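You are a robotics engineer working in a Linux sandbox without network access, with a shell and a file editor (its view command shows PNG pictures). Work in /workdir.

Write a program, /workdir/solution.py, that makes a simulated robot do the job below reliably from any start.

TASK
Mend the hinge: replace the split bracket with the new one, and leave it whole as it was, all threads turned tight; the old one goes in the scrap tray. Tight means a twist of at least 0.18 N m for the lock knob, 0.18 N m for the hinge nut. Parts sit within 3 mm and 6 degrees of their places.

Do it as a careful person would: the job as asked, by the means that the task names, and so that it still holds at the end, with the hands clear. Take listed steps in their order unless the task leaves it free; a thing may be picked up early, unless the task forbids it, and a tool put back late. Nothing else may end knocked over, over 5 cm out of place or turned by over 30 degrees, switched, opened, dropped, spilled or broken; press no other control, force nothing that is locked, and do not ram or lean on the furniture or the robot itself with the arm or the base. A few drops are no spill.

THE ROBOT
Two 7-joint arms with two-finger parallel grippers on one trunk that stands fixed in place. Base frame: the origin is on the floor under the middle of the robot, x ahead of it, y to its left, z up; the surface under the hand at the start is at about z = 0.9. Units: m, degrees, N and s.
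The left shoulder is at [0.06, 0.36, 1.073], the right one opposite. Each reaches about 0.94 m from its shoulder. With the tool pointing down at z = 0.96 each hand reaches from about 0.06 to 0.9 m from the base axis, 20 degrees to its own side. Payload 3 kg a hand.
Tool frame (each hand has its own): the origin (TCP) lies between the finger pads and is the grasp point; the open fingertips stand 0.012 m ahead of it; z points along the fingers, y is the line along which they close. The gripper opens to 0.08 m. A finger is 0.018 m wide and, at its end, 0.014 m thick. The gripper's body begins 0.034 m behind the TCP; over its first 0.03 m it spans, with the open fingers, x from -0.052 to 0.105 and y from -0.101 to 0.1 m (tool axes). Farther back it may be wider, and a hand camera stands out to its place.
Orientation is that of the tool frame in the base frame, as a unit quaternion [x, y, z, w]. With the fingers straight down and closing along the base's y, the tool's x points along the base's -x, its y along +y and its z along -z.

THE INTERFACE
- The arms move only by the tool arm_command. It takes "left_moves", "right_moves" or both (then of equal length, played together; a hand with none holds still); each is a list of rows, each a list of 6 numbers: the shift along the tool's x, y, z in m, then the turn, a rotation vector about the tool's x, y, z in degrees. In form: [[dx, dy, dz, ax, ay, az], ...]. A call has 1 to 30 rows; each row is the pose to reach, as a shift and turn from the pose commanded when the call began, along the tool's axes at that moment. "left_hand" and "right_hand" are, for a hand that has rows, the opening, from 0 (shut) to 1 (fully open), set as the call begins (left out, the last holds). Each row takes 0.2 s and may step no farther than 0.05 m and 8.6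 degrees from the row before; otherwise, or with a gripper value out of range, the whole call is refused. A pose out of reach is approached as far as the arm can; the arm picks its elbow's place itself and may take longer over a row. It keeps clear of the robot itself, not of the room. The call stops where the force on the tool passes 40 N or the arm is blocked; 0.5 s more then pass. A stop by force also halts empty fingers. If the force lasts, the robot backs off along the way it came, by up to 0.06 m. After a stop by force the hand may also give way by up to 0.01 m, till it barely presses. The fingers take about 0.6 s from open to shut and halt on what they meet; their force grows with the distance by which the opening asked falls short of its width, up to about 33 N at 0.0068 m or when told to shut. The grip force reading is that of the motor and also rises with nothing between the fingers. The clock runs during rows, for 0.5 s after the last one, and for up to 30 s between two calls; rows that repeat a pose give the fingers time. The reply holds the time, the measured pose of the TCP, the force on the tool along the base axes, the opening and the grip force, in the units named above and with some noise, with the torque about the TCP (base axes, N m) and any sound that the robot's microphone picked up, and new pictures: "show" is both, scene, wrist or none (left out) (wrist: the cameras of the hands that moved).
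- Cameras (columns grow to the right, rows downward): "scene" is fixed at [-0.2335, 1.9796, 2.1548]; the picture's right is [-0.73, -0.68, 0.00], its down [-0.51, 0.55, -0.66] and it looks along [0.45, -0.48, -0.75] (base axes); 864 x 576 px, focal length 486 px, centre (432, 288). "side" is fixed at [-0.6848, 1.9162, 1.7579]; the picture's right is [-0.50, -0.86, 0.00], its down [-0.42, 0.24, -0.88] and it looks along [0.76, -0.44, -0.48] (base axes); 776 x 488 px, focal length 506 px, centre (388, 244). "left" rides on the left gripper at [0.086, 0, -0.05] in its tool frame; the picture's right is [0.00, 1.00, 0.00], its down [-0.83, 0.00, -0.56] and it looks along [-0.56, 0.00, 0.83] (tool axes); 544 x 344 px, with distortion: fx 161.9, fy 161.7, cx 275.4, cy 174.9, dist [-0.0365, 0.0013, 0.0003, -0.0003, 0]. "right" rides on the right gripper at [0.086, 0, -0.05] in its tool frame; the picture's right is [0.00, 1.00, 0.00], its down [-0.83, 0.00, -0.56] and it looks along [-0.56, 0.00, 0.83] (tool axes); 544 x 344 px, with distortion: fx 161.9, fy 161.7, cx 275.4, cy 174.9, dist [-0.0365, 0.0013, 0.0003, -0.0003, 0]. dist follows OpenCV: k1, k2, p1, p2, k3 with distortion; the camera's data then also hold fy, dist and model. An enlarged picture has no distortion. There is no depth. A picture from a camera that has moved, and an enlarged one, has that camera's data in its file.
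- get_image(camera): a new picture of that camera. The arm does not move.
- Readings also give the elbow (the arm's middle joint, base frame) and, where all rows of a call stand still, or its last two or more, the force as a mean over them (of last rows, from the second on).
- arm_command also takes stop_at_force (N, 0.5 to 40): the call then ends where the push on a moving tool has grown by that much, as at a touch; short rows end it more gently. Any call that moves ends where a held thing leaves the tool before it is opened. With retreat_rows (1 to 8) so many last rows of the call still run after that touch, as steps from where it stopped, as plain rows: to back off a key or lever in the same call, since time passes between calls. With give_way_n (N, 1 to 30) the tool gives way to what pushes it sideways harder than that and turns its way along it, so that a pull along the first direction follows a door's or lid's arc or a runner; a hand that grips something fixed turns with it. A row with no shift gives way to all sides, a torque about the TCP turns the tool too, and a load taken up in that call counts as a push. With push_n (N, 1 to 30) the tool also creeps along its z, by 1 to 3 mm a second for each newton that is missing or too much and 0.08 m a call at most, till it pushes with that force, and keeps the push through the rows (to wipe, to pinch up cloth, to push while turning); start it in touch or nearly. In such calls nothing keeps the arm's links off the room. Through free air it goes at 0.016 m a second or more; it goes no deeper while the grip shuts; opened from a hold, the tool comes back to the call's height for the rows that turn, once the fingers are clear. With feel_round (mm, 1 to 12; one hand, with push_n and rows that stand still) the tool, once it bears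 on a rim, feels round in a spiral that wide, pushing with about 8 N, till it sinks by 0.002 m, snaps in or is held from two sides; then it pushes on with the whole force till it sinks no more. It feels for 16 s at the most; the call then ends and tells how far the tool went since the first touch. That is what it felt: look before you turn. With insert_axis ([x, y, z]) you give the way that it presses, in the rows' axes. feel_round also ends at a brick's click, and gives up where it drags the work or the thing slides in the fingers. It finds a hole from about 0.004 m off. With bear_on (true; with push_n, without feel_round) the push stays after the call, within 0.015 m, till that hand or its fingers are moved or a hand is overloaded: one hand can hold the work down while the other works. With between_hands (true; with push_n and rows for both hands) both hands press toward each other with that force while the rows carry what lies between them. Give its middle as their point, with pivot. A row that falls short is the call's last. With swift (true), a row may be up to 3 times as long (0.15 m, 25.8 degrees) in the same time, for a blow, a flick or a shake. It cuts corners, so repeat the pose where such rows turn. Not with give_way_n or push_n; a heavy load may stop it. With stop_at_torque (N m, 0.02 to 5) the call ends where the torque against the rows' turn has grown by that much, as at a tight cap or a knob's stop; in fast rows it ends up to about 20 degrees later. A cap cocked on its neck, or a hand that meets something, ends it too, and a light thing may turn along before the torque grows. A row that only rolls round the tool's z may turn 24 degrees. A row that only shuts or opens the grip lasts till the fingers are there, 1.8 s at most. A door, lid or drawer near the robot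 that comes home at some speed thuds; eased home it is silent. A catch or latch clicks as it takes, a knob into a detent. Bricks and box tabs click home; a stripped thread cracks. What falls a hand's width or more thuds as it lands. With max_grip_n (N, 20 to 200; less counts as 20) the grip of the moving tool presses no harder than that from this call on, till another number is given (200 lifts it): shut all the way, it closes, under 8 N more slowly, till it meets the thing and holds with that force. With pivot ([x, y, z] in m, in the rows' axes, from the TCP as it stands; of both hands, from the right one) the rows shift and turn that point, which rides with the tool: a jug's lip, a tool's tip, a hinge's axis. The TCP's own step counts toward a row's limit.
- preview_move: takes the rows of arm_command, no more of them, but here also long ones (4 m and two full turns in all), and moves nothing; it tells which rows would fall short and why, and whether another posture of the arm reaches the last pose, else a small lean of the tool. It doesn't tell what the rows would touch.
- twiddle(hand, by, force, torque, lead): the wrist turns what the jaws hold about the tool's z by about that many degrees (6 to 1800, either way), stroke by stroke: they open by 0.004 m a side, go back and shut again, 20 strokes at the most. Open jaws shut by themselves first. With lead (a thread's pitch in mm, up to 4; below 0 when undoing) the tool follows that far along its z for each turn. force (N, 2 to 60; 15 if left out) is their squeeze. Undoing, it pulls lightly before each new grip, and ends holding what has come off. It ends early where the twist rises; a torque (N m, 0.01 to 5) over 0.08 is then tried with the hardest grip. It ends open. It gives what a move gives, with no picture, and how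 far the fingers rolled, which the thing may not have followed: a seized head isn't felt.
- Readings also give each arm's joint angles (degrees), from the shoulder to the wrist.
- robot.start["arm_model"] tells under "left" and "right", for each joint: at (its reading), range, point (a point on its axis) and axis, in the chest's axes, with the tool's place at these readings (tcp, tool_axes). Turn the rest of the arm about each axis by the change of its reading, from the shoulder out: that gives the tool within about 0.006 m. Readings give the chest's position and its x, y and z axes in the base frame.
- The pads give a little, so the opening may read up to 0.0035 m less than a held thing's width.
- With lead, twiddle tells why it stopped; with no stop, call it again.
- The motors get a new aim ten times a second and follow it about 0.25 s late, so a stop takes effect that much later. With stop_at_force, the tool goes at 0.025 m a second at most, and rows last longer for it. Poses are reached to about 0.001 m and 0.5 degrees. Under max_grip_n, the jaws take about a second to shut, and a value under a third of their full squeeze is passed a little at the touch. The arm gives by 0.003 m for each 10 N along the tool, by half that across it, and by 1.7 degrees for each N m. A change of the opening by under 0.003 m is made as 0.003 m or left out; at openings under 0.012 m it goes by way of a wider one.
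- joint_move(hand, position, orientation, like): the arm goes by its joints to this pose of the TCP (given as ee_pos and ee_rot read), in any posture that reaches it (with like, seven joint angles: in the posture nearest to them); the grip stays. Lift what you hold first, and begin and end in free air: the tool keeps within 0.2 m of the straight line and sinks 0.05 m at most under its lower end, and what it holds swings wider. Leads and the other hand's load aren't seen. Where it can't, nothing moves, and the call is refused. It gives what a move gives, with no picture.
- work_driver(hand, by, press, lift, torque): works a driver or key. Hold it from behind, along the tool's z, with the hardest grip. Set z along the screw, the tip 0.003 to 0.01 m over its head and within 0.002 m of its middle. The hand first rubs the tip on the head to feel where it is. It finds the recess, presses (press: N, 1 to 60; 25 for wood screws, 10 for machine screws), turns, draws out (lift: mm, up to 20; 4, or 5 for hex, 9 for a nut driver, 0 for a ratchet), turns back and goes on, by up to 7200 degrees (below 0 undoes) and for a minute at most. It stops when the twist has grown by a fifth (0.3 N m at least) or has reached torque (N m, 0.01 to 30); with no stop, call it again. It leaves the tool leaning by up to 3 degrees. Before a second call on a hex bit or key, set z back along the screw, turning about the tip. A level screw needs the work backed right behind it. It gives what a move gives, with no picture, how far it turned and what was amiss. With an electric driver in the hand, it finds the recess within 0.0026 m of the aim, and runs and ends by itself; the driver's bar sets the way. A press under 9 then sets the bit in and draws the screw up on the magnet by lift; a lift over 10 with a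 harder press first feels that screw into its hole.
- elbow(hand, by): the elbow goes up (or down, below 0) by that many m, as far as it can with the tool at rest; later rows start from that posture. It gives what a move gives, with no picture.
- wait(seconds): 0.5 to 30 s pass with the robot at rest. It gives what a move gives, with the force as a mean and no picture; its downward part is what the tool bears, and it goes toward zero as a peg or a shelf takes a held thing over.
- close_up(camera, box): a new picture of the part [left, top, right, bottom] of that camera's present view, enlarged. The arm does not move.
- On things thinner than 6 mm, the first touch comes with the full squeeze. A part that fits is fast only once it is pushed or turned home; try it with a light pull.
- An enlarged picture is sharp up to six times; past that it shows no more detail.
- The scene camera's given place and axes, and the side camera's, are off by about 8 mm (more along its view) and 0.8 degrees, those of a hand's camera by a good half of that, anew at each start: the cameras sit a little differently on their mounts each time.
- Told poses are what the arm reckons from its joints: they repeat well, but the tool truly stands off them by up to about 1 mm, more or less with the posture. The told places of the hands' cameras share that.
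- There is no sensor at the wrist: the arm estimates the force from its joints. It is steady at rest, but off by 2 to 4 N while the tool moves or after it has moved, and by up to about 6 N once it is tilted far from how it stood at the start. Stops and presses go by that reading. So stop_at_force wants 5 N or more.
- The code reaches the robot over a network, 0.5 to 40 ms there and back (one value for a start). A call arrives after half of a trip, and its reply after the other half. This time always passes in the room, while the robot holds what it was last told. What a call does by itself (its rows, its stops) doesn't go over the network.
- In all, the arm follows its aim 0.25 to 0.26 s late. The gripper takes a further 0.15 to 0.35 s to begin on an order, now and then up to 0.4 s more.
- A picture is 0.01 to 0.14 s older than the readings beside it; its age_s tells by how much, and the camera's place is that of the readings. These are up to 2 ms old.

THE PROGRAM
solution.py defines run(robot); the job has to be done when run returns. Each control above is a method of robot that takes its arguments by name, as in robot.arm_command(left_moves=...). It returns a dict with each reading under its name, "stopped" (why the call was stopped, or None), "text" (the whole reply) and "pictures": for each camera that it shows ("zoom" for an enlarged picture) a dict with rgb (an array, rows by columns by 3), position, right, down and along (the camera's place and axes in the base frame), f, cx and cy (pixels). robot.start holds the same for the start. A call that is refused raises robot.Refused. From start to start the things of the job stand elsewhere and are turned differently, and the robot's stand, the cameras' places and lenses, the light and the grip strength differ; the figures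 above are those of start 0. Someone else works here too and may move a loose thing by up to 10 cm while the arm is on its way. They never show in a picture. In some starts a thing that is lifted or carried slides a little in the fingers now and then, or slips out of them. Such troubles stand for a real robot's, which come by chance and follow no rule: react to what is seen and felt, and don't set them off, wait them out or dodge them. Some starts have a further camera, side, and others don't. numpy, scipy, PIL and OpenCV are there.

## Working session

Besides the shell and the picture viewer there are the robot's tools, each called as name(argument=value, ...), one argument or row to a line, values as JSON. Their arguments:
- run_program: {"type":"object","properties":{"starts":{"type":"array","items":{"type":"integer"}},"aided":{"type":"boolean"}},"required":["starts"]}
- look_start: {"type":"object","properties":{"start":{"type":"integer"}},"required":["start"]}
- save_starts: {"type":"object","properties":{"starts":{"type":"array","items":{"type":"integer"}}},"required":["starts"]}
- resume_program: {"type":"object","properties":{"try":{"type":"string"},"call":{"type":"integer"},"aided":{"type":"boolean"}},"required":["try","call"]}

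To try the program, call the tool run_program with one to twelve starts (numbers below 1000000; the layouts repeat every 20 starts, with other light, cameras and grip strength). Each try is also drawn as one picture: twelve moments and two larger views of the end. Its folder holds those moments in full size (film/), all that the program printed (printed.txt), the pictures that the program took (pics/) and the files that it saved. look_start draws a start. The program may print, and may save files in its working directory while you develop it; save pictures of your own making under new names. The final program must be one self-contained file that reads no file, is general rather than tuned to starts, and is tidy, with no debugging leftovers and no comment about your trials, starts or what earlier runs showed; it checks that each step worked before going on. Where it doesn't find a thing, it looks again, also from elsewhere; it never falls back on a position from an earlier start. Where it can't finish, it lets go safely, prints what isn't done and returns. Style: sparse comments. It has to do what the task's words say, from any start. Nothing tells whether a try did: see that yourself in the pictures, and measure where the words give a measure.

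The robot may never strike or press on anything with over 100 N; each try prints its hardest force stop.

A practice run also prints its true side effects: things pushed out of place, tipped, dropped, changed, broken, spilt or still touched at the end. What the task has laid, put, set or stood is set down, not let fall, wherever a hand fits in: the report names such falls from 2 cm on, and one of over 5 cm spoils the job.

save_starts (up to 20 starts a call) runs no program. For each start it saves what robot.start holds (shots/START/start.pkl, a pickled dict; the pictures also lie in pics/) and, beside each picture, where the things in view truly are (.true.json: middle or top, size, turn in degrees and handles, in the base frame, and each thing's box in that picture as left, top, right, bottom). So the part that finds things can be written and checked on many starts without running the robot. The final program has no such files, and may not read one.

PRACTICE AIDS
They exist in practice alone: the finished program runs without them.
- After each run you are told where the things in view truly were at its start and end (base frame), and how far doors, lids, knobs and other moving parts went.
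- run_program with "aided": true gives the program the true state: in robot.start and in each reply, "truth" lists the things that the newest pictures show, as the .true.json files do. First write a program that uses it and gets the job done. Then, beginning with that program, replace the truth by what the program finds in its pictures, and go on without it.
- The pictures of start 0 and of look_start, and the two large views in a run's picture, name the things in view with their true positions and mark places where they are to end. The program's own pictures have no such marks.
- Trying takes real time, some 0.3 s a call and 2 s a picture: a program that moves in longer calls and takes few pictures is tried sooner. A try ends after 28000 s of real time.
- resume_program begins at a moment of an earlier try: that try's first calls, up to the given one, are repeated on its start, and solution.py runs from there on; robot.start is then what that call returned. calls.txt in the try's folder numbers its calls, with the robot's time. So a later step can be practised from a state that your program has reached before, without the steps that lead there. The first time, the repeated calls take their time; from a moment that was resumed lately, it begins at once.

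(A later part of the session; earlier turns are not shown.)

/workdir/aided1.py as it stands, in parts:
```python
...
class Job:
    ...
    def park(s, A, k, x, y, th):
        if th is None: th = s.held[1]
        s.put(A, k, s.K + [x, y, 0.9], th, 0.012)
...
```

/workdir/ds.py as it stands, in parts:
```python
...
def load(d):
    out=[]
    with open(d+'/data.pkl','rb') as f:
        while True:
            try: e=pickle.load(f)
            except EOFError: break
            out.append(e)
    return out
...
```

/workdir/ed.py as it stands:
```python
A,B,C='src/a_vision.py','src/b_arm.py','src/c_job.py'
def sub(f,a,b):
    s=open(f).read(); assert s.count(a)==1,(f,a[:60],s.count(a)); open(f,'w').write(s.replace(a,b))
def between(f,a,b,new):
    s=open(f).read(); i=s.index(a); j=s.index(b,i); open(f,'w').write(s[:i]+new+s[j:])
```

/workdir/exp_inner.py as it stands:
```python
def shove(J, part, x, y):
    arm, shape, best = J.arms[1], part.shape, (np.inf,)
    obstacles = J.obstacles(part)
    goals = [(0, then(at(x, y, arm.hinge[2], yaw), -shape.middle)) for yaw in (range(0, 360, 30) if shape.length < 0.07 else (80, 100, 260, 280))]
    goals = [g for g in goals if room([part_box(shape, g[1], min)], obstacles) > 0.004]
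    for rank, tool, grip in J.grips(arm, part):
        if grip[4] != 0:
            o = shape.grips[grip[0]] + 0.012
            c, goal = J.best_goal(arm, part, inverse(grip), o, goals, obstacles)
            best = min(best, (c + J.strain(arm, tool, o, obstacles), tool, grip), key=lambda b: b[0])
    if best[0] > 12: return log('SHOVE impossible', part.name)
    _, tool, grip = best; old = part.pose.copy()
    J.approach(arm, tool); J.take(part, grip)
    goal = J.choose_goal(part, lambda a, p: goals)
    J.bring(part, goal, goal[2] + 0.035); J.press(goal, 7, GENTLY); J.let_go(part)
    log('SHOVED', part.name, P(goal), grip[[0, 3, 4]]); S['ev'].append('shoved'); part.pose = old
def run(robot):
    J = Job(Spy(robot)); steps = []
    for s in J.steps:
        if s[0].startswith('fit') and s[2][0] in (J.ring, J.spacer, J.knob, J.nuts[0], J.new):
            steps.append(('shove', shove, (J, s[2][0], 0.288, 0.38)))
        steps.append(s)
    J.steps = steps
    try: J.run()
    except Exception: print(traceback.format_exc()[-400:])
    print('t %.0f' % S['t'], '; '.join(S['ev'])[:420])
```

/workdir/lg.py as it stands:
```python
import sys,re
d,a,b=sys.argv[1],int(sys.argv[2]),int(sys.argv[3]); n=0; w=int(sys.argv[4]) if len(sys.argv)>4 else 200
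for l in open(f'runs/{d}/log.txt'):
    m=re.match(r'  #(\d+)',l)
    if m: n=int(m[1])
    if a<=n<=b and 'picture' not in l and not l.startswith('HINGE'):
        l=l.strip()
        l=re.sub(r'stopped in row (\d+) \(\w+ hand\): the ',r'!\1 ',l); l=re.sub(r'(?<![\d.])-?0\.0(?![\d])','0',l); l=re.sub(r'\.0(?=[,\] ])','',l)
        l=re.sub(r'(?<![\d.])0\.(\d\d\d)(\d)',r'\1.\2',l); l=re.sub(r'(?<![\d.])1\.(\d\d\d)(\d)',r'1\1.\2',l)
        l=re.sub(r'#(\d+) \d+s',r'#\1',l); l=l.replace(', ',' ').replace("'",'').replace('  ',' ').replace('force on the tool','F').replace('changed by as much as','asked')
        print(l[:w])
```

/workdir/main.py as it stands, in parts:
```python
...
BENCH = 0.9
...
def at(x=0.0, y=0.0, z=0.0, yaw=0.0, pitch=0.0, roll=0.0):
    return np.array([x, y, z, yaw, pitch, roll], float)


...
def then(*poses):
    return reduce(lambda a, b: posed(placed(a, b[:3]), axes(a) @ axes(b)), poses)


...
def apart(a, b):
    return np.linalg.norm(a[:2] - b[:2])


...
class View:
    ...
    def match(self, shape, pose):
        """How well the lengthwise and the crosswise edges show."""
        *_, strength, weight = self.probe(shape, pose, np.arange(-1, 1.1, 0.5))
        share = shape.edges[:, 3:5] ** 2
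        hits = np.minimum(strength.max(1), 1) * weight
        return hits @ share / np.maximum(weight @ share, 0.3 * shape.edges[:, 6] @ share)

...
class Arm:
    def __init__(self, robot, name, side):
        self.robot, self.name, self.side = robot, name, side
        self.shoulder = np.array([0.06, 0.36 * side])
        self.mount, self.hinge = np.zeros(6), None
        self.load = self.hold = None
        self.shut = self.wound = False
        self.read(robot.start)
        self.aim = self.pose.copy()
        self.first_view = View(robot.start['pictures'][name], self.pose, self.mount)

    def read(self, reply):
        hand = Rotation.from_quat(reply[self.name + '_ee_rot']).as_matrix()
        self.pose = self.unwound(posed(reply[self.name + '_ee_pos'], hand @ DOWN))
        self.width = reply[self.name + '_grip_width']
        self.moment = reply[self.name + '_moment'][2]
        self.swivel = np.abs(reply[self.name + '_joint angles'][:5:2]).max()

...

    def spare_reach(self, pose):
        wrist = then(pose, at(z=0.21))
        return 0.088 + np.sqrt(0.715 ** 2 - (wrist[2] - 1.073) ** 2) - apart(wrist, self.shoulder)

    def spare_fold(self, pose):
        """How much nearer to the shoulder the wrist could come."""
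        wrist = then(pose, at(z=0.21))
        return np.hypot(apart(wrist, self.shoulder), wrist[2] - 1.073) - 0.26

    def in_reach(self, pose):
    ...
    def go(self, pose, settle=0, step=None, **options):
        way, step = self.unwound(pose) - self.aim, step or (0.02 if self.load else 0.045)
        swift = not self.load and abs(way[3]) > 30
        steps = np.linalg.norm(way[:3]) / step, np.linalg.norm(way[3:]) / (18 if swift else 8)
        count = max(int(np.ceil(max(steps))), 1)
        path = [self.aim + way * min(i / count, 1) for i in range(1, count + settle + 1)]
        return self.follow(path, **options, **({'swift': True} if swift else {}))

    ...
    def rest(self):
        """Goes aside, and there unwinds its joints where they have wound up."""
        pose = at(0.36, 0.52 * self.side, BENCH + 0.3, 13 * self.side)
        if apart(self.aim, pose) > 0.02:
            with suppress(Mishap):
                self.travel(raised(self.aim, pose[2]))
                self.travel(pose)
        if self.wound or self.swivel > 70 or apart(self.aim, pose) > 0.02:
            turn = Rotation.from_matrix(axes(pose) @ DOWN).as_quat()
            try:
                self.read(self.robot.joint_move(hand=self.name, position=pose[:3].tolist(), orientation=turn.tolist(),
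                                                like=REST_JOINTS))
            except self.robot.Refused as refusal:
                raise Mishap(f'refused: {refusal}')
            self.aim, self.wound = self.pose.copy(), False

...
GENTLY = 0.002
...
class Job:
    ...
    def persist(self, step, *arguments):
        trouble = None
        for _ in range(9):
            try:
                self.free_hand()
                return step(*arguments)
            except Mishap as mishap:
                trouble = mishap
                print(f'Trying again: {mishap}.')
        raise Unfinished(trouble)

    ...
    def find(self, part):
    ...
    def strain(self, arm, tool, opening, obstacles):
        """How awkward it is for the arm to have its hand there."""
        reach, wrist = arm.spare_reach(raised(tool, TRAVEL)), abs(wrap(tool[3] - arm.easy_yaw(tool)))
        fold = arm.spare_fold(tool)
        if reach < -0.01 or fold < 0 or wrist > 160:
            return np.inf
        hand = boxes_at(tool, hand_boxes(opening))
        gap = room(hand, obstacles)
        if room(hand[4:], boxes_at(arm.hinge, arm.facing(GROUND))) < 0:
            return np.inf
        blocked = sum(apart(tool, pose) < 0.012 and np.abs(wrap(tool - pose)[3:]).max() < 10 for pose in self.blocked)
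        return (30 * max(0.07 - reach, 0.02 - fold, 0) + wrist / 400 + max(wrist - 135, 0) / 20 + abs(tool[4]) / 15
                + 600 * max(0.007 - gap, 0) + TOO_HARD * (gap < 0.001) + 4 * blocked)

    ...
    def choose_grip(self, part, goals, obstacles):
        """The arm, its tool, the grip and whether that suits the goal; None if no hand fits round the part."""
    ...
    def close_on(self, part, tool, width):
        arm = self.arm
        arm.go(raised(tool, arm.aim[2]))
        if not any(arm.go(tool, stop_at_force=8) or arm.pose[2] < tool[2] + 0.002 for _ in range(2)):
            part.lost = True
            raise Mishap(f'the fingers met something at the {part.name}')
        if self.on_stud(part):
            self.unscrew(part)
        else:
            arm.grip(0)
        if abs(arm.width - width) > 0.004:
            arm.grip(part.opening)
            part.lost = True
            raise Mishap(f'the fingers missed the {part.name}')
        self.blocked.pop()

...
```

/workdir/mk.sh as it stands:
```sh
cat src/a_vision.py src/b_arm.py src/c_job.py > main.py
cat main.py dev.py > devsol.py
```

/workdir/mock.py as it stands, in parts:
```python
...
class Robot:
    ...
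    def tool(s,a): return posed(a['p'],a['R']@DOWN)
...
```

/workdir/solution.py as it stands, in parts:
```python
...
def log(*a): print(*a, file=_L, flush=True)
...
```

```bash
cd /workdir; cp final_v1.py solution.py; python3 lg.py 020_start216 328 388 135 | grep -v -E "^(ANY|PRESS)" | awk 'NR<14||NR>30'; echo -----; python3 lg.py 020_start209 492 512 150| grep -v -E "^#.*swift"
```

```text
HOLD new bracket True 0.69 [100.6 -000.0 -055.0 | 179.9 -12 0] was [100.6 000.0 -055.6 | -180 -12 0] mid [343.1 447.3 950.2] TRUE [0.34
#329 l 3r [-12.1 0 -57.1 0 0 0] -> [335.2 479.0 1027.5 | -76.5 -12 0] w32.6 F [2 1 -3] M0.00 J29,-56,-41
#330 l 4r [-54.1 -55.5 11.5 4.9 0 22.9] -> [293.6 412.5 1027.5 | -100 -11.9 -0.3] w32.6 F [1 2 -2] M0.07 J32,-49,-37
#331 l 5r [12.3 0 57.7 0 0 0] -> [294.1 412.8 968.0 | -99.9 -11.8 -0.3] w32.6 F [2 1 -1] M-0.16 J29,-59,-46
#332 l 20r [8.1 0 38.1 0 0 0] {force: 7} -> [293.5 412.6 933.5 | -99.9 -12.2 -0.2] w32.6 F [1 2 -1] M-0.05 J31,-69,-56
MISHAP out of reach
#333 l 7r [-26.6 -0.4 -123.7 0 0 0] -> [293.7 412.2 1059.8 | -100 -11.8 -0.3] w32.6 F [0 1 -3] M0.01 J38,-47,-35
#334 l 9r [-29.5 -0.4 -136.9 0 0 0] -> [293.6 411.7 1199.0 | -99.9 -11.9 -0.3] w32.6 F [1 0 -3] M-0.23 J45,-33,-22
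#335 l 17r [114.6 47.1 -24.8 -12.1 7.8 -112.4] -> [359.9 519.7 1200.2 | 13.1 0 0.1] w32.6 F [-1 0 -2] M0.09 J12,-27,-19
#336 JOINT left [-26.9 -39.8 -0.9 136.3 -0.5 83.4 -14.4] None
#337 l 10r [5.8 -74.3 172.9 1.4 -11.8 12.9] -> [370.8 446.1 1027.3 | -0.1 -11.7 0.2] w32.6 F [1 0 -2] M0.03 J-17,0,5
#338 l 5r [12.3 0 57.7 0 0 0] -> [371.2 446.6 968.0 | 0 -11.9 0.1] w32.6 F [1 -1 -2] M-0.17 J-24,11,18
HOLD new bracket True 0.66 [100.7 -000.4 -054.9 | 179.9 -12 0] was [100.6 -000.0 -055.0 | 179.9 -12 0] mid [404.3 446.3 949.2] TRUE [0.
HOLD new bracket True 0.66 [100.4 000.4 -055.1 | -179.6 -12 -0.1] was [100.6 000.0 -055.6 | -180 -12 0] mid [404.2 446.2 949.6] TRUE [0
#357 l 3r [-12.2 0 -57.2 0 0 0] -> [370.9 446.5 1027.2 | -0.3 -11.7 -0.1] w32.6 F [0 0 -3] M-0.05 J-42,27,32
#358 l 13r [75 -34.6 -15.9 20.9 0 98.1] -> [294.0 412.6 1027.8 | -100.4 -11.9 -0.1] w32.6 F [1 2 -2] M-0.10 J-20,0,10
#359 l 5r [12.3 0 57.7 0 0 0] -> [294.6 412.3 968.7 | -100.5 -12 0] w32.6 F [0 0 -3] M0.10 J-43,28,34
#360 l 20r [8.1 0 38.1 0 0 0] {force: 7} -> [294.3 412.3 933.5 | -100.5 -12.2 -0.1] w32.6 F [0 2 -3] M0.12 J-63,54,56 !20 F changed
#361 l 1r [0 0 0 0 0 0] {hand: 0.55} -> [294.3 412.4 933.6 | -100.5 -12.2 -0.1] w44.8 F [0 2 -1] M0.10 J-63,54,56
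#362 l 3r [-5.3 0 -24.8 0 0 0] -> [293.8 412.2 959.0 | -100.5 -12 -0.1] w44.8 F [2 1 -1] M0.05 J-63,50,52
SHOVED new bracket [274.7 304.5 900.3 | 80 0 0] [ 0.11 180.  -12. ]
STEP fit the new bracket / move cpu 30
#363 l 3r [-21 0 -98.9 0 0 0] -> [293.9 413.0 1059.8 | -100.4 -12 0] w44.8 F [1 0 -2] M-0.11 J-66,36,38
#364 l 8r [50.4 89 -10.7 -10.5 8.8 -100] {swift: 1} -> [390.5 447.1 1059.8 | -0.2 0.2 -0.1] w44.8 F [1 -1 0] M0.02 J-92,57,57
TAKE new bracket left [0.09 180 0] [480.9 447.0 900.3 | -180 0 0]
SIGHT new bracket 0.22 LOST [474.0 433.9 900.3 | 175.5 0 0] was [480.9 447.0 900.3 | -180 0 0] mid [397.5 439.8 914.3] TRUE [0.288 0.37
MISHAP the new bracket isnt where it was
#366 l 10r [-13.3 0 -50.2 0 0 130.9] {swift: 1} -> [404.1 446.7 1110.0 | -130.8 -0.1 0] w44.8 F [0 1 0] M-0.07 J-73,46,37
#368 l 8r [0 0 0 0 0 -100] {swift: 1} -> [404.3 446.3 1109.7 | -31 0.1 0] w44.8 F [1 1 0] M0.02 J-92,52,50
#370 l 8r [0 0 0 0 0 -100] {swift: 1} -> [404.5 446.7 1110.1 | 68.9 -0.1 -0.1] w44.8 F [-1 0 0] M-0.10 J-99,52,55
EXAMINE new bracket ok [275.1 304.1 900.3 | 79.9 0 0] guess [480.9 447.0 900.3 | -180 0 0] mid [288.5 379.6 914.3] TRUE [0.288 0.379 0.
#372 l 9r [78.1 63.2 0 0 0 157] {swift: 1} -> [317.6 396.1 1109.6 | -88.5 -0.1 0.2] w44.8 F [0 0 -1] M-0.03 J-54,32,30
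#373 l 5r [-15.7 -29.6 0 0 0 52.3] {swift: 1} -> [288.3 379.4 1110.2 | -140.1 0.3 0] w44.8 F [0 1 0] M0.09 J-37,22,21
#375 l 8r [0 0 0 0 0 -100] {swift: 1} -> [288.1 379.4 1110.2 | -40.2 -0.1 0] w44.8 F [0 1 0] M-0.15 J-65,36,37
#377 l 8r [0 0 0 0 0 -100] {swift: 1} -> [288.4 379.7 1110.4 | 59.9 -0.3 0] w44.8 F [2 0 0] M-0.03 J-66,36,37
EXAMINE new bracket ok [275.2 304.3 900.3 | 80.1 0 0] guess [275.1 304.1 900.3 | 79.9 0 0] mid [288.4 379.9 914.3] TRUE [0.288 0.379 0.
#379 l 4r [0 0 -89.8 0 0 0] -> [287.8 379.9 1199.9 | 59.7 -0.2 0] w44.8 F [0 1 -1] M0.04 J-70,28,30
#380 l 6r [-157.3 8.6 0 0 0 46.9] {swift: 1} -> [360.0 520.3 1199.7 | 12.7 0.1 -0.1] w44.8 F [0 1 0] M-0.24 J-68,27,19
#381 r 22r [272.8 841.7 140 0 0 -93.1] {swift: 1} -> [293.3 280.4 1074.7 | 71.3 -0.4 -0.3] w47 F [0 0 0] M0.08 J51,23,-10
MISHAP out of reach
#382 r 5r [-0.8 -0.6 -125.3 0 0 0] -> [293.8 280.1 1090.4 | 71.2 -0.4 -0.3] w47 F [0 0 0] M0.00 J51,23,-10
MISHAP out of reach
#383 JOINT right [-26.8 -39.9 -0.9 136.4 -0.6 83.4 -14.7] None
#384 r 22r [266.5 835.4 138.3 -0.1 -0.1 -92.8] {swift: 1} -> [294.6 281.8 1073.4 | 72 0 0.2] w47 F [1 -1 -1] M0.04 J27,57,-31
MISHAP out of reach
#385 r 5r [0.1 0.4 -126.6 0 0 0] -> [294.4 281.4 1091.8 | 72 -0.1 0.2] w47 F [-1 0 -1] M0.05 J28,57,-30
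MISHAP out of reach
#386 JOINT right [-26.9 -40 -0.9 136.4 -0.4 83.4 -14.4] None
#387 r 22r [276.2 840.3 141.2 -0.1 0.3 -93.3] {swift: 1} -> [288.9 263.9 1074.2 | 70 0.2 0] w47 F [1 0 0] M0.17 J24,58,-29
MISHAP out of reach
#388 r 5r [0.4 -0.1 -125.8 0 0 0] -> [288.9 263.9 1096.0 | 70 0.2 0.1] w47 F [0 1 0] M0.11 J24,59,-28
MISHAP out of reach
-----
#492 l 2r [0.7 -0.4 -0.5 0.2 0.1 0.1] -> [366.4 428.3 954.2 | -2.5 -11.7 -0.1] w44.6 F [-1 0 0] M-0.05 J-45,42,50
SIGHT new bracket 0.79 [476.9 424.0 900.5 | 177.9 0 0] was [476.3 424.4 900.5 | 177.8 0 0] mid [400.3 426.8 914.5] TRUE [0.4 0.427 0.914] yaw -2 tilt 
#494 l 1r [-0.7 -0.4 0.1 0 0 0] -> [366.9 427.4 954.0 | -2.5 -11.7 -0.1] w44.6 F [-1 0 0] M-0.07 J-45,42,50
#495 l 1r [4.1 0 19.1 0 0 0] {force: 8} -> [365.8 427.4 934.4 | -2.5 -11.7 -0.1] w44.6 F [-1 -1 1] M-0.03 J-45,44,52
#496 l 1r [0 0 0 0 0 0] {hand: 0} -> [366.3 427.8 934.4 | -2.5 -11.7 -0.1] w32.7 F [0 0 1] M-0.03 J-45,44,52
#497 l 3r [-7.3 0 -34.2 0 0 0] {force: 15} -> [366.7 427.6 957.3 | -2.5 -11.8 0] w21.5 F [0 -1 -1] M0.07 J-45,42,49 !2 held thing left the tool;
MISHAP the new bracket slipped out of the fingers
#498 l 1r [0 0 0 0 0 0] {hand: 0.42} -> [366.5 427.8 957.0 | -2.5 -11.8 -0.1] w33.6 F [-1 -1 -1] M0.02 J-45,42,49
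#499 l 3r [-21.1 0.1 -100.5 0 0 0] -> [366.6 427.8 1059.7 | -2.7 -11.8 0] w33.6 F [-1 0 -1] M-0.07 J-48,32,37
#500 l 3r [0 0 0 0 -0.2 0] -> [366.3 427.9 1060.1 | -2.5 -11.8 -0.1] w33.6 F [-1 0 0] M-0.06 J-48,32,37
TAKE new bracket left [0.11 180 -12] [476.5 422.8 923.5 | 177.5 -0.2 0]
SIGHT new bracket 0.44 LOST [470.2 426.4 923.5 | 177.4 -0.2 0] was [476.5 422.8 923.5 | 177.5 -0.2 0] mid [393.6 429.9 937.7] TRUE [0.399 0.427 0.914]
MISHAP the new bracket isnt where it was
#502 l 6r [-58.7 0 12.5 0 27 0] -> [426.5 424.9 1059.7 | -2.6 15.1 -0.1] w33.6 F [0 0 3] M-0.07 J-64,49,19
TAKE new bracket left [0.05 180 15] [476.5 422.8 923.5 | 177.5 -0.2 0]
SIGHT new bracket 0.48 [467.3 427.2 923.5 | 177.7 -0.2 0] was [476.5 422.8 923.5 | 177.5 -0.2 0] mid [390.7 430.3 937.7] TRUE [0.399 0.427 0.914] yaw 
#504 l 7r [-12.4 3.8 82.6 0.1 0 -0.2] {hand: 0.6} -> [417.5 429.2 976.8 | -2.6 15.1 -0.2] w47.7 F [0 -1 1] M0.01 J-66,56,19
#505 l 2r [0.2 0 -0.2 -0.2 -0.1 -0.2] -> [417.2 429.6 976.9 | -2.2 14.8 0.1] w47.7 F [-1 -2 2] M-0.08 J-66,55,20
#506 l 2r [-0.2 -0.4 -0.2 0 0.2 0.1] -> [417.2 429.7 976.8 | -2.2 14.8 0.1] w47.7 F [-1 -2 2] M-0.08 J-66,55,20
SIGHT new bracket 0.37 LOST [468.8 422.0 923.5 | 177.9 -0.2 0] was [467.3 427.2 923.5 | 177.7 -0.2 0] mid [392.2 424.9 937.7] TRUE [0.399 0.427 0.914]
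MISHAP the new bracket isnt where it was
#508 l 2r [21.5 0 -80.1 0 0 0] -> [417.6 428.7 1060.5 | -2.1 15.1 0.2] w47.7 F [-1 -1 0] M-0.11 J-63,48,19
TAKE new bracket left [0.05 0 -12] [467.3 427.2 923.5 | 177.7 -0.2 0]
SIGHT new bracket 0.38 LOST [467.8 427.6 923.5 | 176.7 -0.2 0] was [467.3 427.2 923.5 | 177.7 -0.2 0] mid [391.2 431.9 937.7] TRUE [0.399 0.427 0.914]
MISHAP the new bracket isnt where it was
#512 l 6r [-58.7 0 12.5 0 27 0] -> [357.3 431.4 1060.3 | 177.7 14.9 -0.1] w47.7 F [-1 0 0] M-0.09 J-13,-2,3
TAKE new bracket left [0.11 0 15] [467.3 427.2 923.5 | 177.7 -0.2 0]
```

```bash
cd /workdir; grep -E "^(TAKE|SHOVE|MISHAP|LANE|STEP)" runs/020_start223/log.txt | sed -n '/shove/,$p' | cut -c1-110 | head -36;  python3 lg.py 020_start223 736 748 135
```

```text
STEP shove / shove cpu 41
TAKE new bracket left [0.11, 0.0, 15.0] [0.3037 0.4430 0.9000 | -43.5 0.0 0.0]
SHOVED new bracket [0.2747 0.3045 0.9000 | 80.0 -0.0 -0.0] [ 0.11  0.   15.  ]
STEP fit the new bracket / move cpu 42
TAKE new bracket left [0.07, 0.0, 0.0] [0.3037 0.4430 0.9000 | -43.5 0.0 0.0]
MISHAP the new bracket isn't where it was
TAKE new bracket right [0.07, 0.0, 0.0] [0.2737 0.3047 0.9000 | 79.9 0.0 0.0]
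STEP shove / shove cpu 64
TAKE friction ring left [0.0, 210.0, 15.0] [0.3693 -0.0753 0.9000 | -0.0 -0.0 -0.0]
SHOVED friction ring [0.2880 0.3800 0.9000 | -30.0 -0.0 -0.0] [  0. 210.  15.]
STEP fit the friction ring / move cpu 64
TAKE friction ring right [0.0, 0.0, 0.0] [0.3693 -0.0753 0.9000 | -0.0 -0.0 -0.0]
MISHAP the friction ring isn't where it was
TAKE friction ring right [0.0, 300.0, 0.0] [0.2895 0.3809 0.9000 | -180.0 0.0 0.0]
STEP shove / shove cpu 136
TAKE spacer block left [0.018, 0.0, 15.0] [0.3399 0.1814 0.9000 | -179.7 -0.0 -0.0]
SHOVED spacer block [0.2880 0.3800 0.9000 | 80.0 -0.0 -0.0] [ 0.018  0.    15.   ]
STEP fit the spacer block / move cpu 136
TAKE spacer block left [0.0, 180.0, 0.0] [0.3399 0.1814 0.9000 | -179.7 -0.0 -0.0]
MISHAP the spacer block isn't where it was
TAKE spacer block right [0.018, 0.0, 0.0] [0.2870 0.3806 0.9000 | -100.2 -0.0 -0.0]
MISHAP out of reach
MISHAP out of reach
MISHAP out of reach
MISHAP out of reach
MISHAP out of reach
MISHAP out of reach
MISHAP out of reach
MISHAP out of reach
MISHAP out of reach
MISHAP out of reach
MISHAP out of reach
MISHAP out of reach
STEP fit the spacer block / rest cpu 181
MISHAP out of reach
MISHAP out of reach
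#736 l 5r [0 0 -118.5 0 0 0] -> [285.2 382.2 1199.8 | 59.8 -0.1 -0.1] w37.3 F [1 -3 -1] M-0.31 J-68,28,29
#737 l 6r [-157.7 6.2 0 0 0 47.1] {swift: 1} -> [358.7 521.2 1199.7 | 13 0 -0.1] w37.3 F [1 -2 0] M-0.05 J-65,25,18
#738 r 12r [163.7 505 84 0 0 -163.7] {swift: 1} -> [313.8 008.7 1116.2 | 151 0.2 -0.1] w55 F [-2 0 1] M0.36 J19,32,12
#739 r 10r [-199.4 -292.4 56 0 0 -109.1] {swift: 1} -> [285.6 361.5 1059.6 | -100.2 0.3 0.1] w55 F [-2 0 0] M0.34 J50,41,-30
TAKE spacer block right [0.018 0 0] [287.0 380.6 900.0 | -100.2 0 0]
SIGHT spacer block 1.00 [286.9 380.5 900.0 | -100.2 0 0] was [287.0 380.6 900.0 | -100.2 0 0] mid [286.9 380.5 0.911 ] TRUE [0.287 0.38
#741 r 8r [1.3 0.1 113 0 0 0] {hand: 0.46} -> [286.0 362.7 956.3 | -100.4 0.2 0.1] w37 F [-2 0 1] M0.27 J35,74,-66
MISHAP out of reach
#742 r 3r [0.3 0.3 -103.7 0 0 0] -> [286.3 363.3 1060.9 | -100.3 0.2 0.1] w37 F [-1 0 0] M0.32 J41,75,-61
#743 r 6r [-57 -6.7 -140.2 0 0 0] -> [282.6 351.9 1088.9 | -100.4 0.3 0.2] w37 F [-1 -1 0] M0.23 J39,79,-61
MISHAP out of reach
#744 JOINT right [-27.3 -39.9 -0.6 136.5 -0.3 83.2 -14.6] None
#745 r 12r [167.4 504.6 83.5 -0.5 0.1 -163.8] {swift: 1} -> [311.1 008.9 1116.5 | 150.9 -0.2 0.1] w37 F [-3 0 0] M0.22 J34,19,7
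#746 r 10r [-200.7 -292 56.2 -0.1 0.1 -109.2] {swift: 1} -> [284.7 287.2 1072.2 | -123.1 -0.1 -0.1] w37 F [-2 0 0] M0.18 J47,30,-14
MISHAP out of reach
#747 r 5r [-0.2 -0.1 -127.8 0 0 0] -> [284.1 287.6 1092.1 | -123.1 -0.1 -0.1] w37 F [-2 0 0] M0.21 J47,30,-13
MISHAP out of reach
#748 JOINT right [-26.6 -39.8 -1.1 136.3 -0.6 83.6 -14.1] None
```

```bash
cd /workdir; python3 - <<'E'
from ed import *
sub(B,"""        self.shoulder = np.array([0.06, 0.36 * side])
""","""        self.shoulder = np.array([0.06, 0.36 * side])
        self.park = at(0.36, 0.52 * side, BENCH + 0.3, 13 * side)
""")
sub(B,"""    def spare_reach(self, pose):
        wrist = then(pose, at(z=0.21))
        return 0.088 + np.sqrt(0.715 ** 2 - (wrist[2] - 1.073) ** 2) - apart(wrist, self.shoulder)
""","""    def spare_reach(self, pose):
        \"\"\"How much farther the hand could go before the arm is stretched or meets the parked other one.\"\"\"
        wrist = then(pose, at(z=0.21))
        stretch = 0.088 + np.sqrt(0.715 ** 2 - (wrist[2] - 1.073) ** 2) - apart(wrist, self.shoulder)
        return min(stretch, apart(wrist, self.park[:2] * [1, -1]) - 0.28)
""")
sub(B,"""        pose = at(0.36, 0.52 * self.side, BENCH + 0.3, 13 * self.side)
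        if apart""","""        pose = self.park
        if apart""")
sub('exp_inner.py',"""    obstacles = J.obstacles(part)
""","""    if part.lost: J.find(part)
    obstacles = J.obstacles(part)
""")
sub('exp_inner.py',"part.pose = old","part.lost = True")
sub('exp_inner.py',"0.288, 0.38","0.285, 0.38")
E
sh mk.sh; cat > plan_inner.py <<'E'
from main import *
import pickle
class R: pass
r=R(); r.start=pickle.load(open('shots/16/start.pkl','rb'))
for hx,hy in ((0.455,0.06),(0.455,-0.09),(0.505,0.01)):
  J=Job(r); H=at(hx,hy,0.9,90)
  for a in J.arms: a.hinge=H
  J.tray.pose=H+at(-0.065,-0.35)
  for p in J.parts: p.pose=then(H,p.seat)
  J.old.pose=then(J.tray.pose,-J.old.shape.middle)
  for p in (J.nuts[0],J.knob,J.ring,J.spacer,J.cheek,J.handle,J.new):
    out=[]
    for x,y in ((hx-0.185,0.36),(hx-0.16,0.3),(hx-0.17,0.45),(hx-0.185,0.2),(hx-0.185,-0.2)):
      for yaw in ((90,) if p.shape.round else (90,45)):
        p.pose=then(at(x+0.04*(yaw==45)*(p.shape.length>0.1),y,0.9,yaw),-p.shape.middle)
        c=J.choose_grip(p,J.spots,J.obstacles(p)); c2=J.choose_grip(p,J.seats,J.obstacles(p))
        out.append('--' if not c2 else '%s%d%s'%(c2[0].name[0],c2[2][4],'' if c2[3] else '*'))
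    p.pose=then(H,p.seat); print(hx,hy,p.name[-6:],*out)
E
timeout 500 python3 plan_inner.py; cat devsol.py exp_inner.py > solution.py
```

```text
0.455 0.06 ge nut l15* l-12* l-12* r0 r0
0.455 0.06 k knob l15* l-12* l-12* r0 r0
0.455 0.06 n ring l15* l15* l15* r0* r0*
0.455 0.06  block l45* l-20* l15* l-12* l-12* l0* r0* r0* r0* r0*
0.455 0.06  cheek l45* l0 l15* l0 l-12* l0 r0 l0 r0 l15*
0.455 0.06 le arm l45* l0 l15* l0 l-12* l0 l0 l0 l0 l15*
0.455 0.06 racket l45* l0* l0* l0* l0* l0* r0* l0* r0* r0*
0.455 -0.09 ge nut l15* l-12* l-12* r0 r0
0.455 -0.09 k knob l15* l-12* l-12* r0 r0
0.455 -0.09 n ring l15* l15* l15* r0* r0*
0.455 -0.09  block l45* l-20* l15* l-12* l-12* l0* r0* r0* r0* r0*
0.455 -0.09  cheek l45* l0 l15* l0 l-12* l0 r0 l0 r0 r0
0.455 -0.09 le arm r30* l0 l15* l0 l-12* l0 l0 l0 l0 l0
0.455 -0.09 racket l45* l0* l0* l0* l0* l0* r0* l0* r0* r0*
0.505 0.01 ge nut l0 l0 l0 l0 r0
0.505 0.01 k knob l0 l0 l0 l0 r0
0.505 0.01 n ring l0* l0* l0* l0* r0*
0.505 0.01  block l0* l0* l0* l0* l0* l0* l0* l0* r0* r0*
0.505 0.01  cheek l0 l0 l0 l0 l0 l0 l0 l0 r0 l15*
0.505 0.01 le arm l0 l0 l0 l0 l0 l0 l0 l0 l0 l15*
0.505 0.01 racket l0* l0* l0* l0* l0* l0* l0* l0* r0* r0*
```

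run_program(
  starts=[216,209,223],
  aided=true,
)

```text
start 216: the program ran to its end; ended at 1515 s after 983 calls; force stops 0; side effects: none; picture: runs/021_start216/film.png
truly, at the start (base frame, m): bracket middle [0.342, 0.447, 0.914], turned -77.0 degrees; spacer block middle [0.455, 0.147, 0.959], turned -90.0 degrees; handle arm middle [0.455, -0.013, 0.963], turned -90.0 degrees; hinge cheek middle [0.455, 0.114, 0.974], turned -90.0 degrees; lock knob middle [0.455, 0.059, 0.99], turned -90.0 degrees; hinge nut middle [0.455, 0.118, 0.986], turned -90.0 degrees; hinge nut middle [0.455, 0.176, 0.986], turned -90.0 degrees; split bracket middle [0.455, 0.137, 0.934], turned -90.0 degrees; hinge scrap top [0.39, -0.29, 0.904], turned -90.0 degrees; black filler strip middle [0.65, -0.052, 0.907], turned 3.0 degrees; black filler strip middle [0.65, -0.03, 0.907], turned 0.0 degrees; black filler strip middle [0.65, -0.074, 0.907], turned 6.0 degrees; black filler strip middle [0.65, -0.096, 0.907], turned 9.0 degrees; pale plywood board middle [0.65, -0.063, 0.903], turned -90.0 degrees; cracked cart bracket middle [0.63, 0.351, 0.919], turned -82.0 degrees; sanding block middle [0.62, -0.2, 0.915], turned -10.0 degrees
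truly, at the end (base frame, m): bracket middle [0.455, 0.137, 0.934], turned -90.0 degrees; friction ring middle [0.455, 0.061, 0.952], turned 180.0 degrees; spacer block middle [0.455, 0.147, 0.959], turned -90.0 degrees; handle arm middle [0.455, -0.013, 0.963], turned -90.0 degrees; hinge cheek middle [0.455, 0.113, 0.974], turned -90.0 degrees; lock knob middle [0.456, 0.06, 0.989], turned -7.0 degrees; hinge nut middle [0.455, 0.118, 0.986], turned 171.0 degrees; hinge nut middle [0.455, 0.176, 0.986], turned 152.0 degrees; split bracket middle [0.391, -0.291, 0.918], turned -90.0 degrees; hinge scrap top [0.39, -0.29, 0.904], turned -90.0 degrees; scrap tray middle [0.39, -0.29, 0.915], turned -90.0 degrees; centre punch middle [0.598, 0.6, 0.906], turned -10.0 degrees; burred long bolt middle [0.63, 0.54, 0.906], turned 5.0 degrees; cracked cart bracket middle [0.63, 0.351, 0.919], turned -82.0 degrees; vice jaw middle [0.323, 0.875, 0.977], slid to 0.0 (shut 0.0, open 0.08)
truly, parts that move: vice jaw slides from 0 (shut) to 80 (open) mm: 0 at the start, 0 to 0 on the way, 0 at the end
Trying again: out of reach.
The hinge is mended and the split bracket lies in the scrap tray.
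t 1515 #74 jm; #386 out of reach; #390 jm; shoved; shoved; shoved; shoved; shoved

start 209: the program ran to its end; ended at 1395 s after 897 calls; force stops 0; side effects: none; picture: runs/021_start209/film.png
truly, at the start (base frame, m): bracket middle [0.382, 0.547, 0.914], turned -75.0 degrees; spacer block middle [0.455, 0.147, 0.959], turned -90.0 degrees; handle arm middle [0.455, -0.014, 0.963], turned -90.0 degrees; hinge cheek middle [0.455, 0.114, 0.974], turned -90.0 degrees; lock knob middle [0.455, 0.058, 0.99], turned -90.0 degrees; hinge nut middle [0.455, 0.118, 0.986], turned -90.0 degrees; hinge nut middle [0.455, 0.176, 0.986], turned -90.0 degrees; split bracket middle [0.455, 0.137, 0.934], turned -90.0 degrees; hinge scrap top [0.39, -0.29, 0.904], turned -90.0 degrees; black filler strip middle [0.65, -0.074, 0.907], turned 6.0 degrees; black filler strip middle [0.65, -0.096, 0.907], turned 9.0 degrees; black filler strip middle [0.65, -0.052, 0.907], turned 3.0 degrees; black filler strip middle [0.65, -0.03, 0.907], turned 0.0 degrees; pale plywood board middle [0.65, -0.063, 0.903], turned -90.0 degrees; sanding block middle [0.62, -0.2, 0.915], turned -10.0 degrees; welded cart cover middle [0.82, -0.23, 0.911], turned -85.0 degrees
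truly, at the end (base frame, m): bracket middle [0.455, 0.138, 0.934], turned -90.0 degrees; spacer block middle [0.456, 0.147, 0.959], turned -90.0 degrees; handle arm middle [0.455, -0.013, 0.963], turned -90.0 degrees; hinge cheek middle [0.455, 0.114, 0.974], turned -90.0 degrees; lock knob middle [0.456, 0.062, 0.989], turned 65.0 degrees; hinge nut middle [0.455, 0.118, 0.986], turned 166.0 degrees; hinge nut middle [0.455, 0.176, 0.986], turned 152.0 degrees; split bracket middle [0.391, -0.29, 0.918], turned -90.0 degrees; hinge scrap top [0.39, -0.29, 0.904], turned -90.0 degrees; scrap tray middle [0.39, -0.29, 0.915], turned -90.0 degrees; centre punch middle [0.598, 0.6, 0.906], turned -10.0 degrees; burred long bolt middle [0.63, 0.54, 0.906], turned 5.0 degrees; vice jaw middle [0.323, 0.875, 0.977], slid to 0.0 (shut 0.0, open 0.08); cracked cart bracket middle [0.63, 0.351, 0.919], turned -82.0 degrees
truly, parts that move: vice jaw slides from 0 (shut) to 80 (open) mm: 0 at the start, 0 to 0 on the way, 0 at the end; vice screw bar turns from 0 (shut) to 200 (open) degrees: 0 at the start, 0 to 0 on the way, 0 at the end
Trying again: out of reach.
The hinge is mended and the split bracket lies in the scrap tray.
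t 1395 #115 jm; #385 out of reach; #389 jm; shoved; shoved; shoved; shoved

start 223: the program ran to its end; ended at 1755 s after 1120 calls; force stops 1, the hardest at 40 N; side effects: none; picture: runs/021_start223/film.png
truly, at the start (base frame, m): bracket middle [0.36, 0.39, 0.914], turned 136.0 degrees; friction ring middle [0.455, 0.01, 0.952], turned -90.0 degrees; spacer block middle [0.455, 0.097, 0.959], turned -90.0 degrees; handle arm middle [0.455, -0.064, 0.963], turned -90.0 degrees; hinge cheek middle [0.455, 0.064, 0.974], turned -90.0 degrees; lock knob middle [0.455, 0.008, 0.99], turned -90.0 degrees; hinge nut middle [0.455, 0.068, 0.986], turned -90.0 degrees; hinge nut middle [0.455, 0.126, 0.986], turned -90.0 degrees; split bracket middle [0.455, 0.087, 0.934], turned -90.0 degrees; hinge scrap top [0.39, -0.34, 0.904], turned -90.0 degrees; cracked cart bracket middle [0.63, 0.301, 0.919], turned -82.0 degrees; spring clamp middle [0.752, 0.428, 0.912], turned -90.0 degrees; burred long bolt middle [0.63, 0.49, 0.906], turned 5.0 degrees; sanding block middle [0.62, -0.25, 0.915], turned -10.0 degrees; black filler strip middle [0.65, -0.146, 0.907], turned 9.0 degrees; black filler strip middle [0.65, -0.124, 0.907], turned 6.0 degrees
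truly, at the end (base frame, m): bracket middle [0.455, 0.087, 0.934], turned -90.0 degrees; friction ring middle [0.454, 0.01, 0.952], turned 0.0 degrees; spacer block middle [0.455, 0.097, 0.959], turned -90.0 degrees; handle arm middle [0.454, -0.063, 0.963], turned -90.0 degrees; hinge cheek middle [0.454, 0.064, 0.974], turned -90.0 degrees; lock knob middle [0.455, 0.011, 0.989], turned 89.0 degrees; hinge nut middle [0.455, 0.068, 0.986], turned -155.0 degrees; hinge nut middle [0.455, 0.126, 0.986], turned 153.0 degrees; split bracket middle [0.391, -0.342, 0.918], turned -90.0 degrees; hinge scrap top [0.39, -0.34, 0.904], turned -90.0 degrees; scrap tray middle [0.39, -0.34, 0.915], turned -90.0 degrees; centre punch middle [0.598, 0.55, 0.906], turned -10.0 degrees; vice jaw middle [0.323, 0.825, 0.977], slid to 0.0 (shut 0.0, open 0.08); burred long bolt middle [0.63, 0.49, 0.906], turned 5.0 degrees; vice screw bar middle [0.212, 0.825, 0.952], turned to 0.0 degrees (shut 0.0, open 200.0); cracked cart bracket middle [0.63, 0.301, 0.919], turned -82.0 degrees
truly, parts that move: vice jaw slides from 0 (shut) to 80 (open) mm: 0 at the start, 0 to 0 on the way, 0 at the end; vice screw bar turns from 0 (shut) to 200 (open) degrees: 0 at the start, 0 to 0 on the way, 0 at the end; welder switch turns from -25 (shut) to 25 (open) degrees: -25 at the start, -25 to -25 on the way, -25 at the end
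Trying again: out of reach.
Trying again: out of reach.
Trying again: out of reach.
Trying again: out of reach.
Trying again: out of reach.
Trying again: out of reach.
Trying again: out of reach.
Trying again: out of reach.
Trying again: the spacer block isn't where it was.
The hinge is mended and the split bracket lies in the scrap tray.
t 1754 shoved; #382 out of reach; #386 jm; shoved; #526 out of reach; #530 jm; #552 out of reach; #556 jm; #578 out of reach; #582 jm; #604 out of reach; #608 jm; #630 out of reach; #634 jm; #655 out of reach; #659 jm; #679 out of reach; #683 jm; #698 spacer block isn't where it was; shoved; shoved; #1120 jm
```

```bash
cd /workdir; cp final_v1.py solution.py; for f in runs/021_*/log.txt; do grep -B1 "MISHAP out of reach" $f | grep "#" | head -3 | cut -c1-170; done; grep -B2 "passed i" runs/021_start223/log.txt | cut -c1-190; python3 - <<'E'
from main import *
import re,glob
for f in glob.glob('runs/02[01]_*/log.txt')+glob.glob('runs/018_*/log.txt'):
    L=open(f).read().split('\n'); ok=[];bad=[]
    for i,l in enumerate(L):
        m=re.match(r'  #(\d+) \d+s l .*-> \[(\S+) (\S+) (\S+) \| (\S+) (\S+) (\S+)\]',l)
        if m:
            p=np.array([float(x) for x in m.groups()[1:]]); w=then(p,at(z=0.21)); d=np.linalg.norm(w[:3]-[0.06,0.36,1.073])
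            if d<0.285: (bad if 'out of reach' in L[i+1] else ok).append((round(d*1000),round(p[4])))
    if ok or bad: print(f[5:17],'ok',sorted(set(ok))[:8],'bad',sorted(set(bad)))
E
```

```text
  #385 620s l 20r [8.1, 0.0, 38.1, 0.0, 0.0, 0.0] {'force': 7} -> [0.2902 0.4114 0.9388 | -100.5 -12.0 0.0] w32.9 F [-0.0, -1.0, -1.0] M0.01 J31,-69,-57 
  #386 624s l 20r [8.1, 0.0, 38.1, 0.0, 0.0, 0.0] {'force': 7} -> [0.2908 0.4123 0.9409 | -99.9 -11.5 0.3] w32.6 F [-0.0, 1.0, -2.0] M-0.03 J31,-68,-57 
  #382 648s l 1r [6.7, 0.0, 18.3, 0.0, 0.0, 0.0] {'force': 8} -> [0.2867 0.3915 0.9374 | -100.5 -20.2 0.3] w44.6 F [2.0, -2.0, 0.0] M-0.06 J32,-74,-54 
  #526 846s l 13r [34.3, 215.6, -12.5, 34.1, 0.0, 93.6]  -> [0.3183 0.2225 1.0133 | -19.8 -19.9 -0.3] w25.1 F [1.0, -2.0, 1.0] M0.05 J-25,59,73 
  #552 885s l 13r [49.3, 217.1, -17.9, 34.3, 0.0, 94.1]  -> [0.3275 0.2425 1.0119 | -28.2 -19.7 -0.3] w25.1 F [2.0, -2.0, -1.0] M-0.06 J-33,57,75 
HINGE left [0.4551 0.0098 0.8998 | 89.9 -0.0 -0.0]
  #471 770s l 1r [-0.6, 0.2, -0.2, -0.0, -0.0, 0.0]  -> [0.2876 0.3811 0.9447 | 59.9 15.0 0.0] w54.7 F [1.0, -3.0, -0.0] M-0.18 J-51,45,46 
  #472 772s l 1r [-8.3, 0.0, 30.9, 0.0, 0.0, 0.0] {'force': 8} -> [0.2881 0.3806 0.9143 | 59.9 15.0 0.0] w54.7 F [0.0, -2.0, 1.0] M-0.13 J-59,58,57 stopped in row 1 (left hand): the force on
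020_start223 ok [(262, 15), (269, 15), (270, 15), (273, 15), (276, 15), (279, 15), (280, 15), (283, 15)] bad []
021_start209 ok [(266, -12), (267, -20), (268, -20), (273, -20), (273, -12), (274, -12), (276, -12), (277, -20)] bad [(266, -12)]
020_start216 ok [(269, -12), (276, -12), (279, -12), (280, -12)] bad [(268, -12)]
021_start223 ok [(264, -20), (267, 15), (268, 15), (269, -20), (270, -20), (270, 15), (271, -20), (271, 30)] bad [(259, -20), (259, -19), (260, -21), (260, -20), (261, -20), (267, -20)]
020_start209 ok [(276, 15), (278, -12), (280, -20), (280, -12), (281, -12), (284, -12)] bad [(268, -12)]
021_start216 ok [(266, -12), (268, -20), (272, -20), (273, -20), (273, -12), (273, 30), (274, -20), (274, 30)] bad [(265, -12)]
018_start216 ok [] bad [(253, 0), (254, 0), (255, 0)]
```

```bash
cd /workdir; python3 - <<'E'
from ed import *
sub(B,"wrist[2] - 1.073) - 0.26\n","wrist[2] - 1.073) - 0.268\n")
sub(C,"0.02 - fold, 0)","0.015 - fold, 0)")
sub(C,"print(f'Trying again: {mishap}.')","print(f'Mishap: {mishap}.')")
sub(C,"if not any(arm.go(tool, stop_at_force=8) or arm.pose[2] < tool[2] + 0.002 for _ in range(2)):",
      "if not any(arm.go(tool, step=GENTLY, stop_at_force=8) or arm.pose[2] < tool[2] + 0.002 for _ in range(2)):")
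E
sh mk.sh; awk 'length>120' main.py; python3 -m pyflakes main.py 2>&1 | head; diff final_v1.py main.py | grep -c '^[<>]'
cat > mockall.sh <<'E'
for s in "$@"; do echo $s; done | xargs -P 4 -I{} sh -c 'timeout 400 python3 mock.py 0 {} 2>&1 | tail -1 | cut -c1-190'
E
nproc; sh mockall.sh 3 9 12 13 14 15 16 2
```

```text
python3.13: No module named pyflakes
60
2
9 t 788 calls 431 pics 110 cpu 76 ok out:L inn:L loc:L hin:L' spa:L' han:L' fri:L' spl:R new:L' fri:L spa:L' han:L' hin:L' loc:L inn:L out:L []
12 t 788 calls 429 pics 110 cpu 78 ok out:L inn:L loc:L hin:L' spa:L' han:L' fri:L' spl:R new:L' fri:L spa:L' han:L' hin:L' loc:L inn:L out:L []
13 t 857 calls 478 pics 117 cpu 80 ok out:L inn:R loc:L hin:L' spa:L' han:R fri:R spl:R new:L' fri:R spa:L' han:L' hin:L' loc:L inn:L out:L []
3 t 835 calls 470 pics 122 cpu 86 ok out:L inn:L loc:L hin:L' spa:L' han:L' fri:L' spl:R new:L new:L' fri:L spa:L' han:L' hin:L' loc:L inn:L out:L []
14 t 813 calls 457 pics 112 cpu 79 ok out:L inn:L loc:L hin:L' spa:L' han:L' fri:L' spl:R new:L' fri:L spa:L' han:L' hin:L' loc:L inn:L out:L []
15 t 829 calls 464 pics 118 cpu 84 ok out:R inn:R loc:R hin:R spa:R han:R fri:R spl:R new:L' fri:R spa:R han:R' hin:R loc:R inn:R out:R []
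2 t 794 calls 415 pics 110 cpu 77 ok out:R inn:R loc:L hin:L' spa:L' han:R fri:R spl:R new:L' fri:R spa:L' han:L' hin:L' loc:L inn:L out:L []
16 t 821 calls 454 pics 122 cpu 100 ok out:L inn:L loc:L hin:L' spa:L' han:L' fri:L' spl:R new:L' fri:L spa:L' han:L' hin:L' loc:L inn:L out:L []
```

```bash
cd /workdir; cp main.py final_v2.py; cp main.py solution.py; cp -r src src_bak5; ls runs | sed 's/.*start//' | sort -n | uniq | tr '\n' ' ' | tail -c 200
```

```text
8 9 10 11 12 13 14 15 16 17 103 105 110 111 112 113 114 115 116 117 118 119 120 121 122 124 125 126 127 128 129 134 200 201 202 203 204 205 206 207 208 209 210 211 212 213 214 215 216 217 218 219 223 
```

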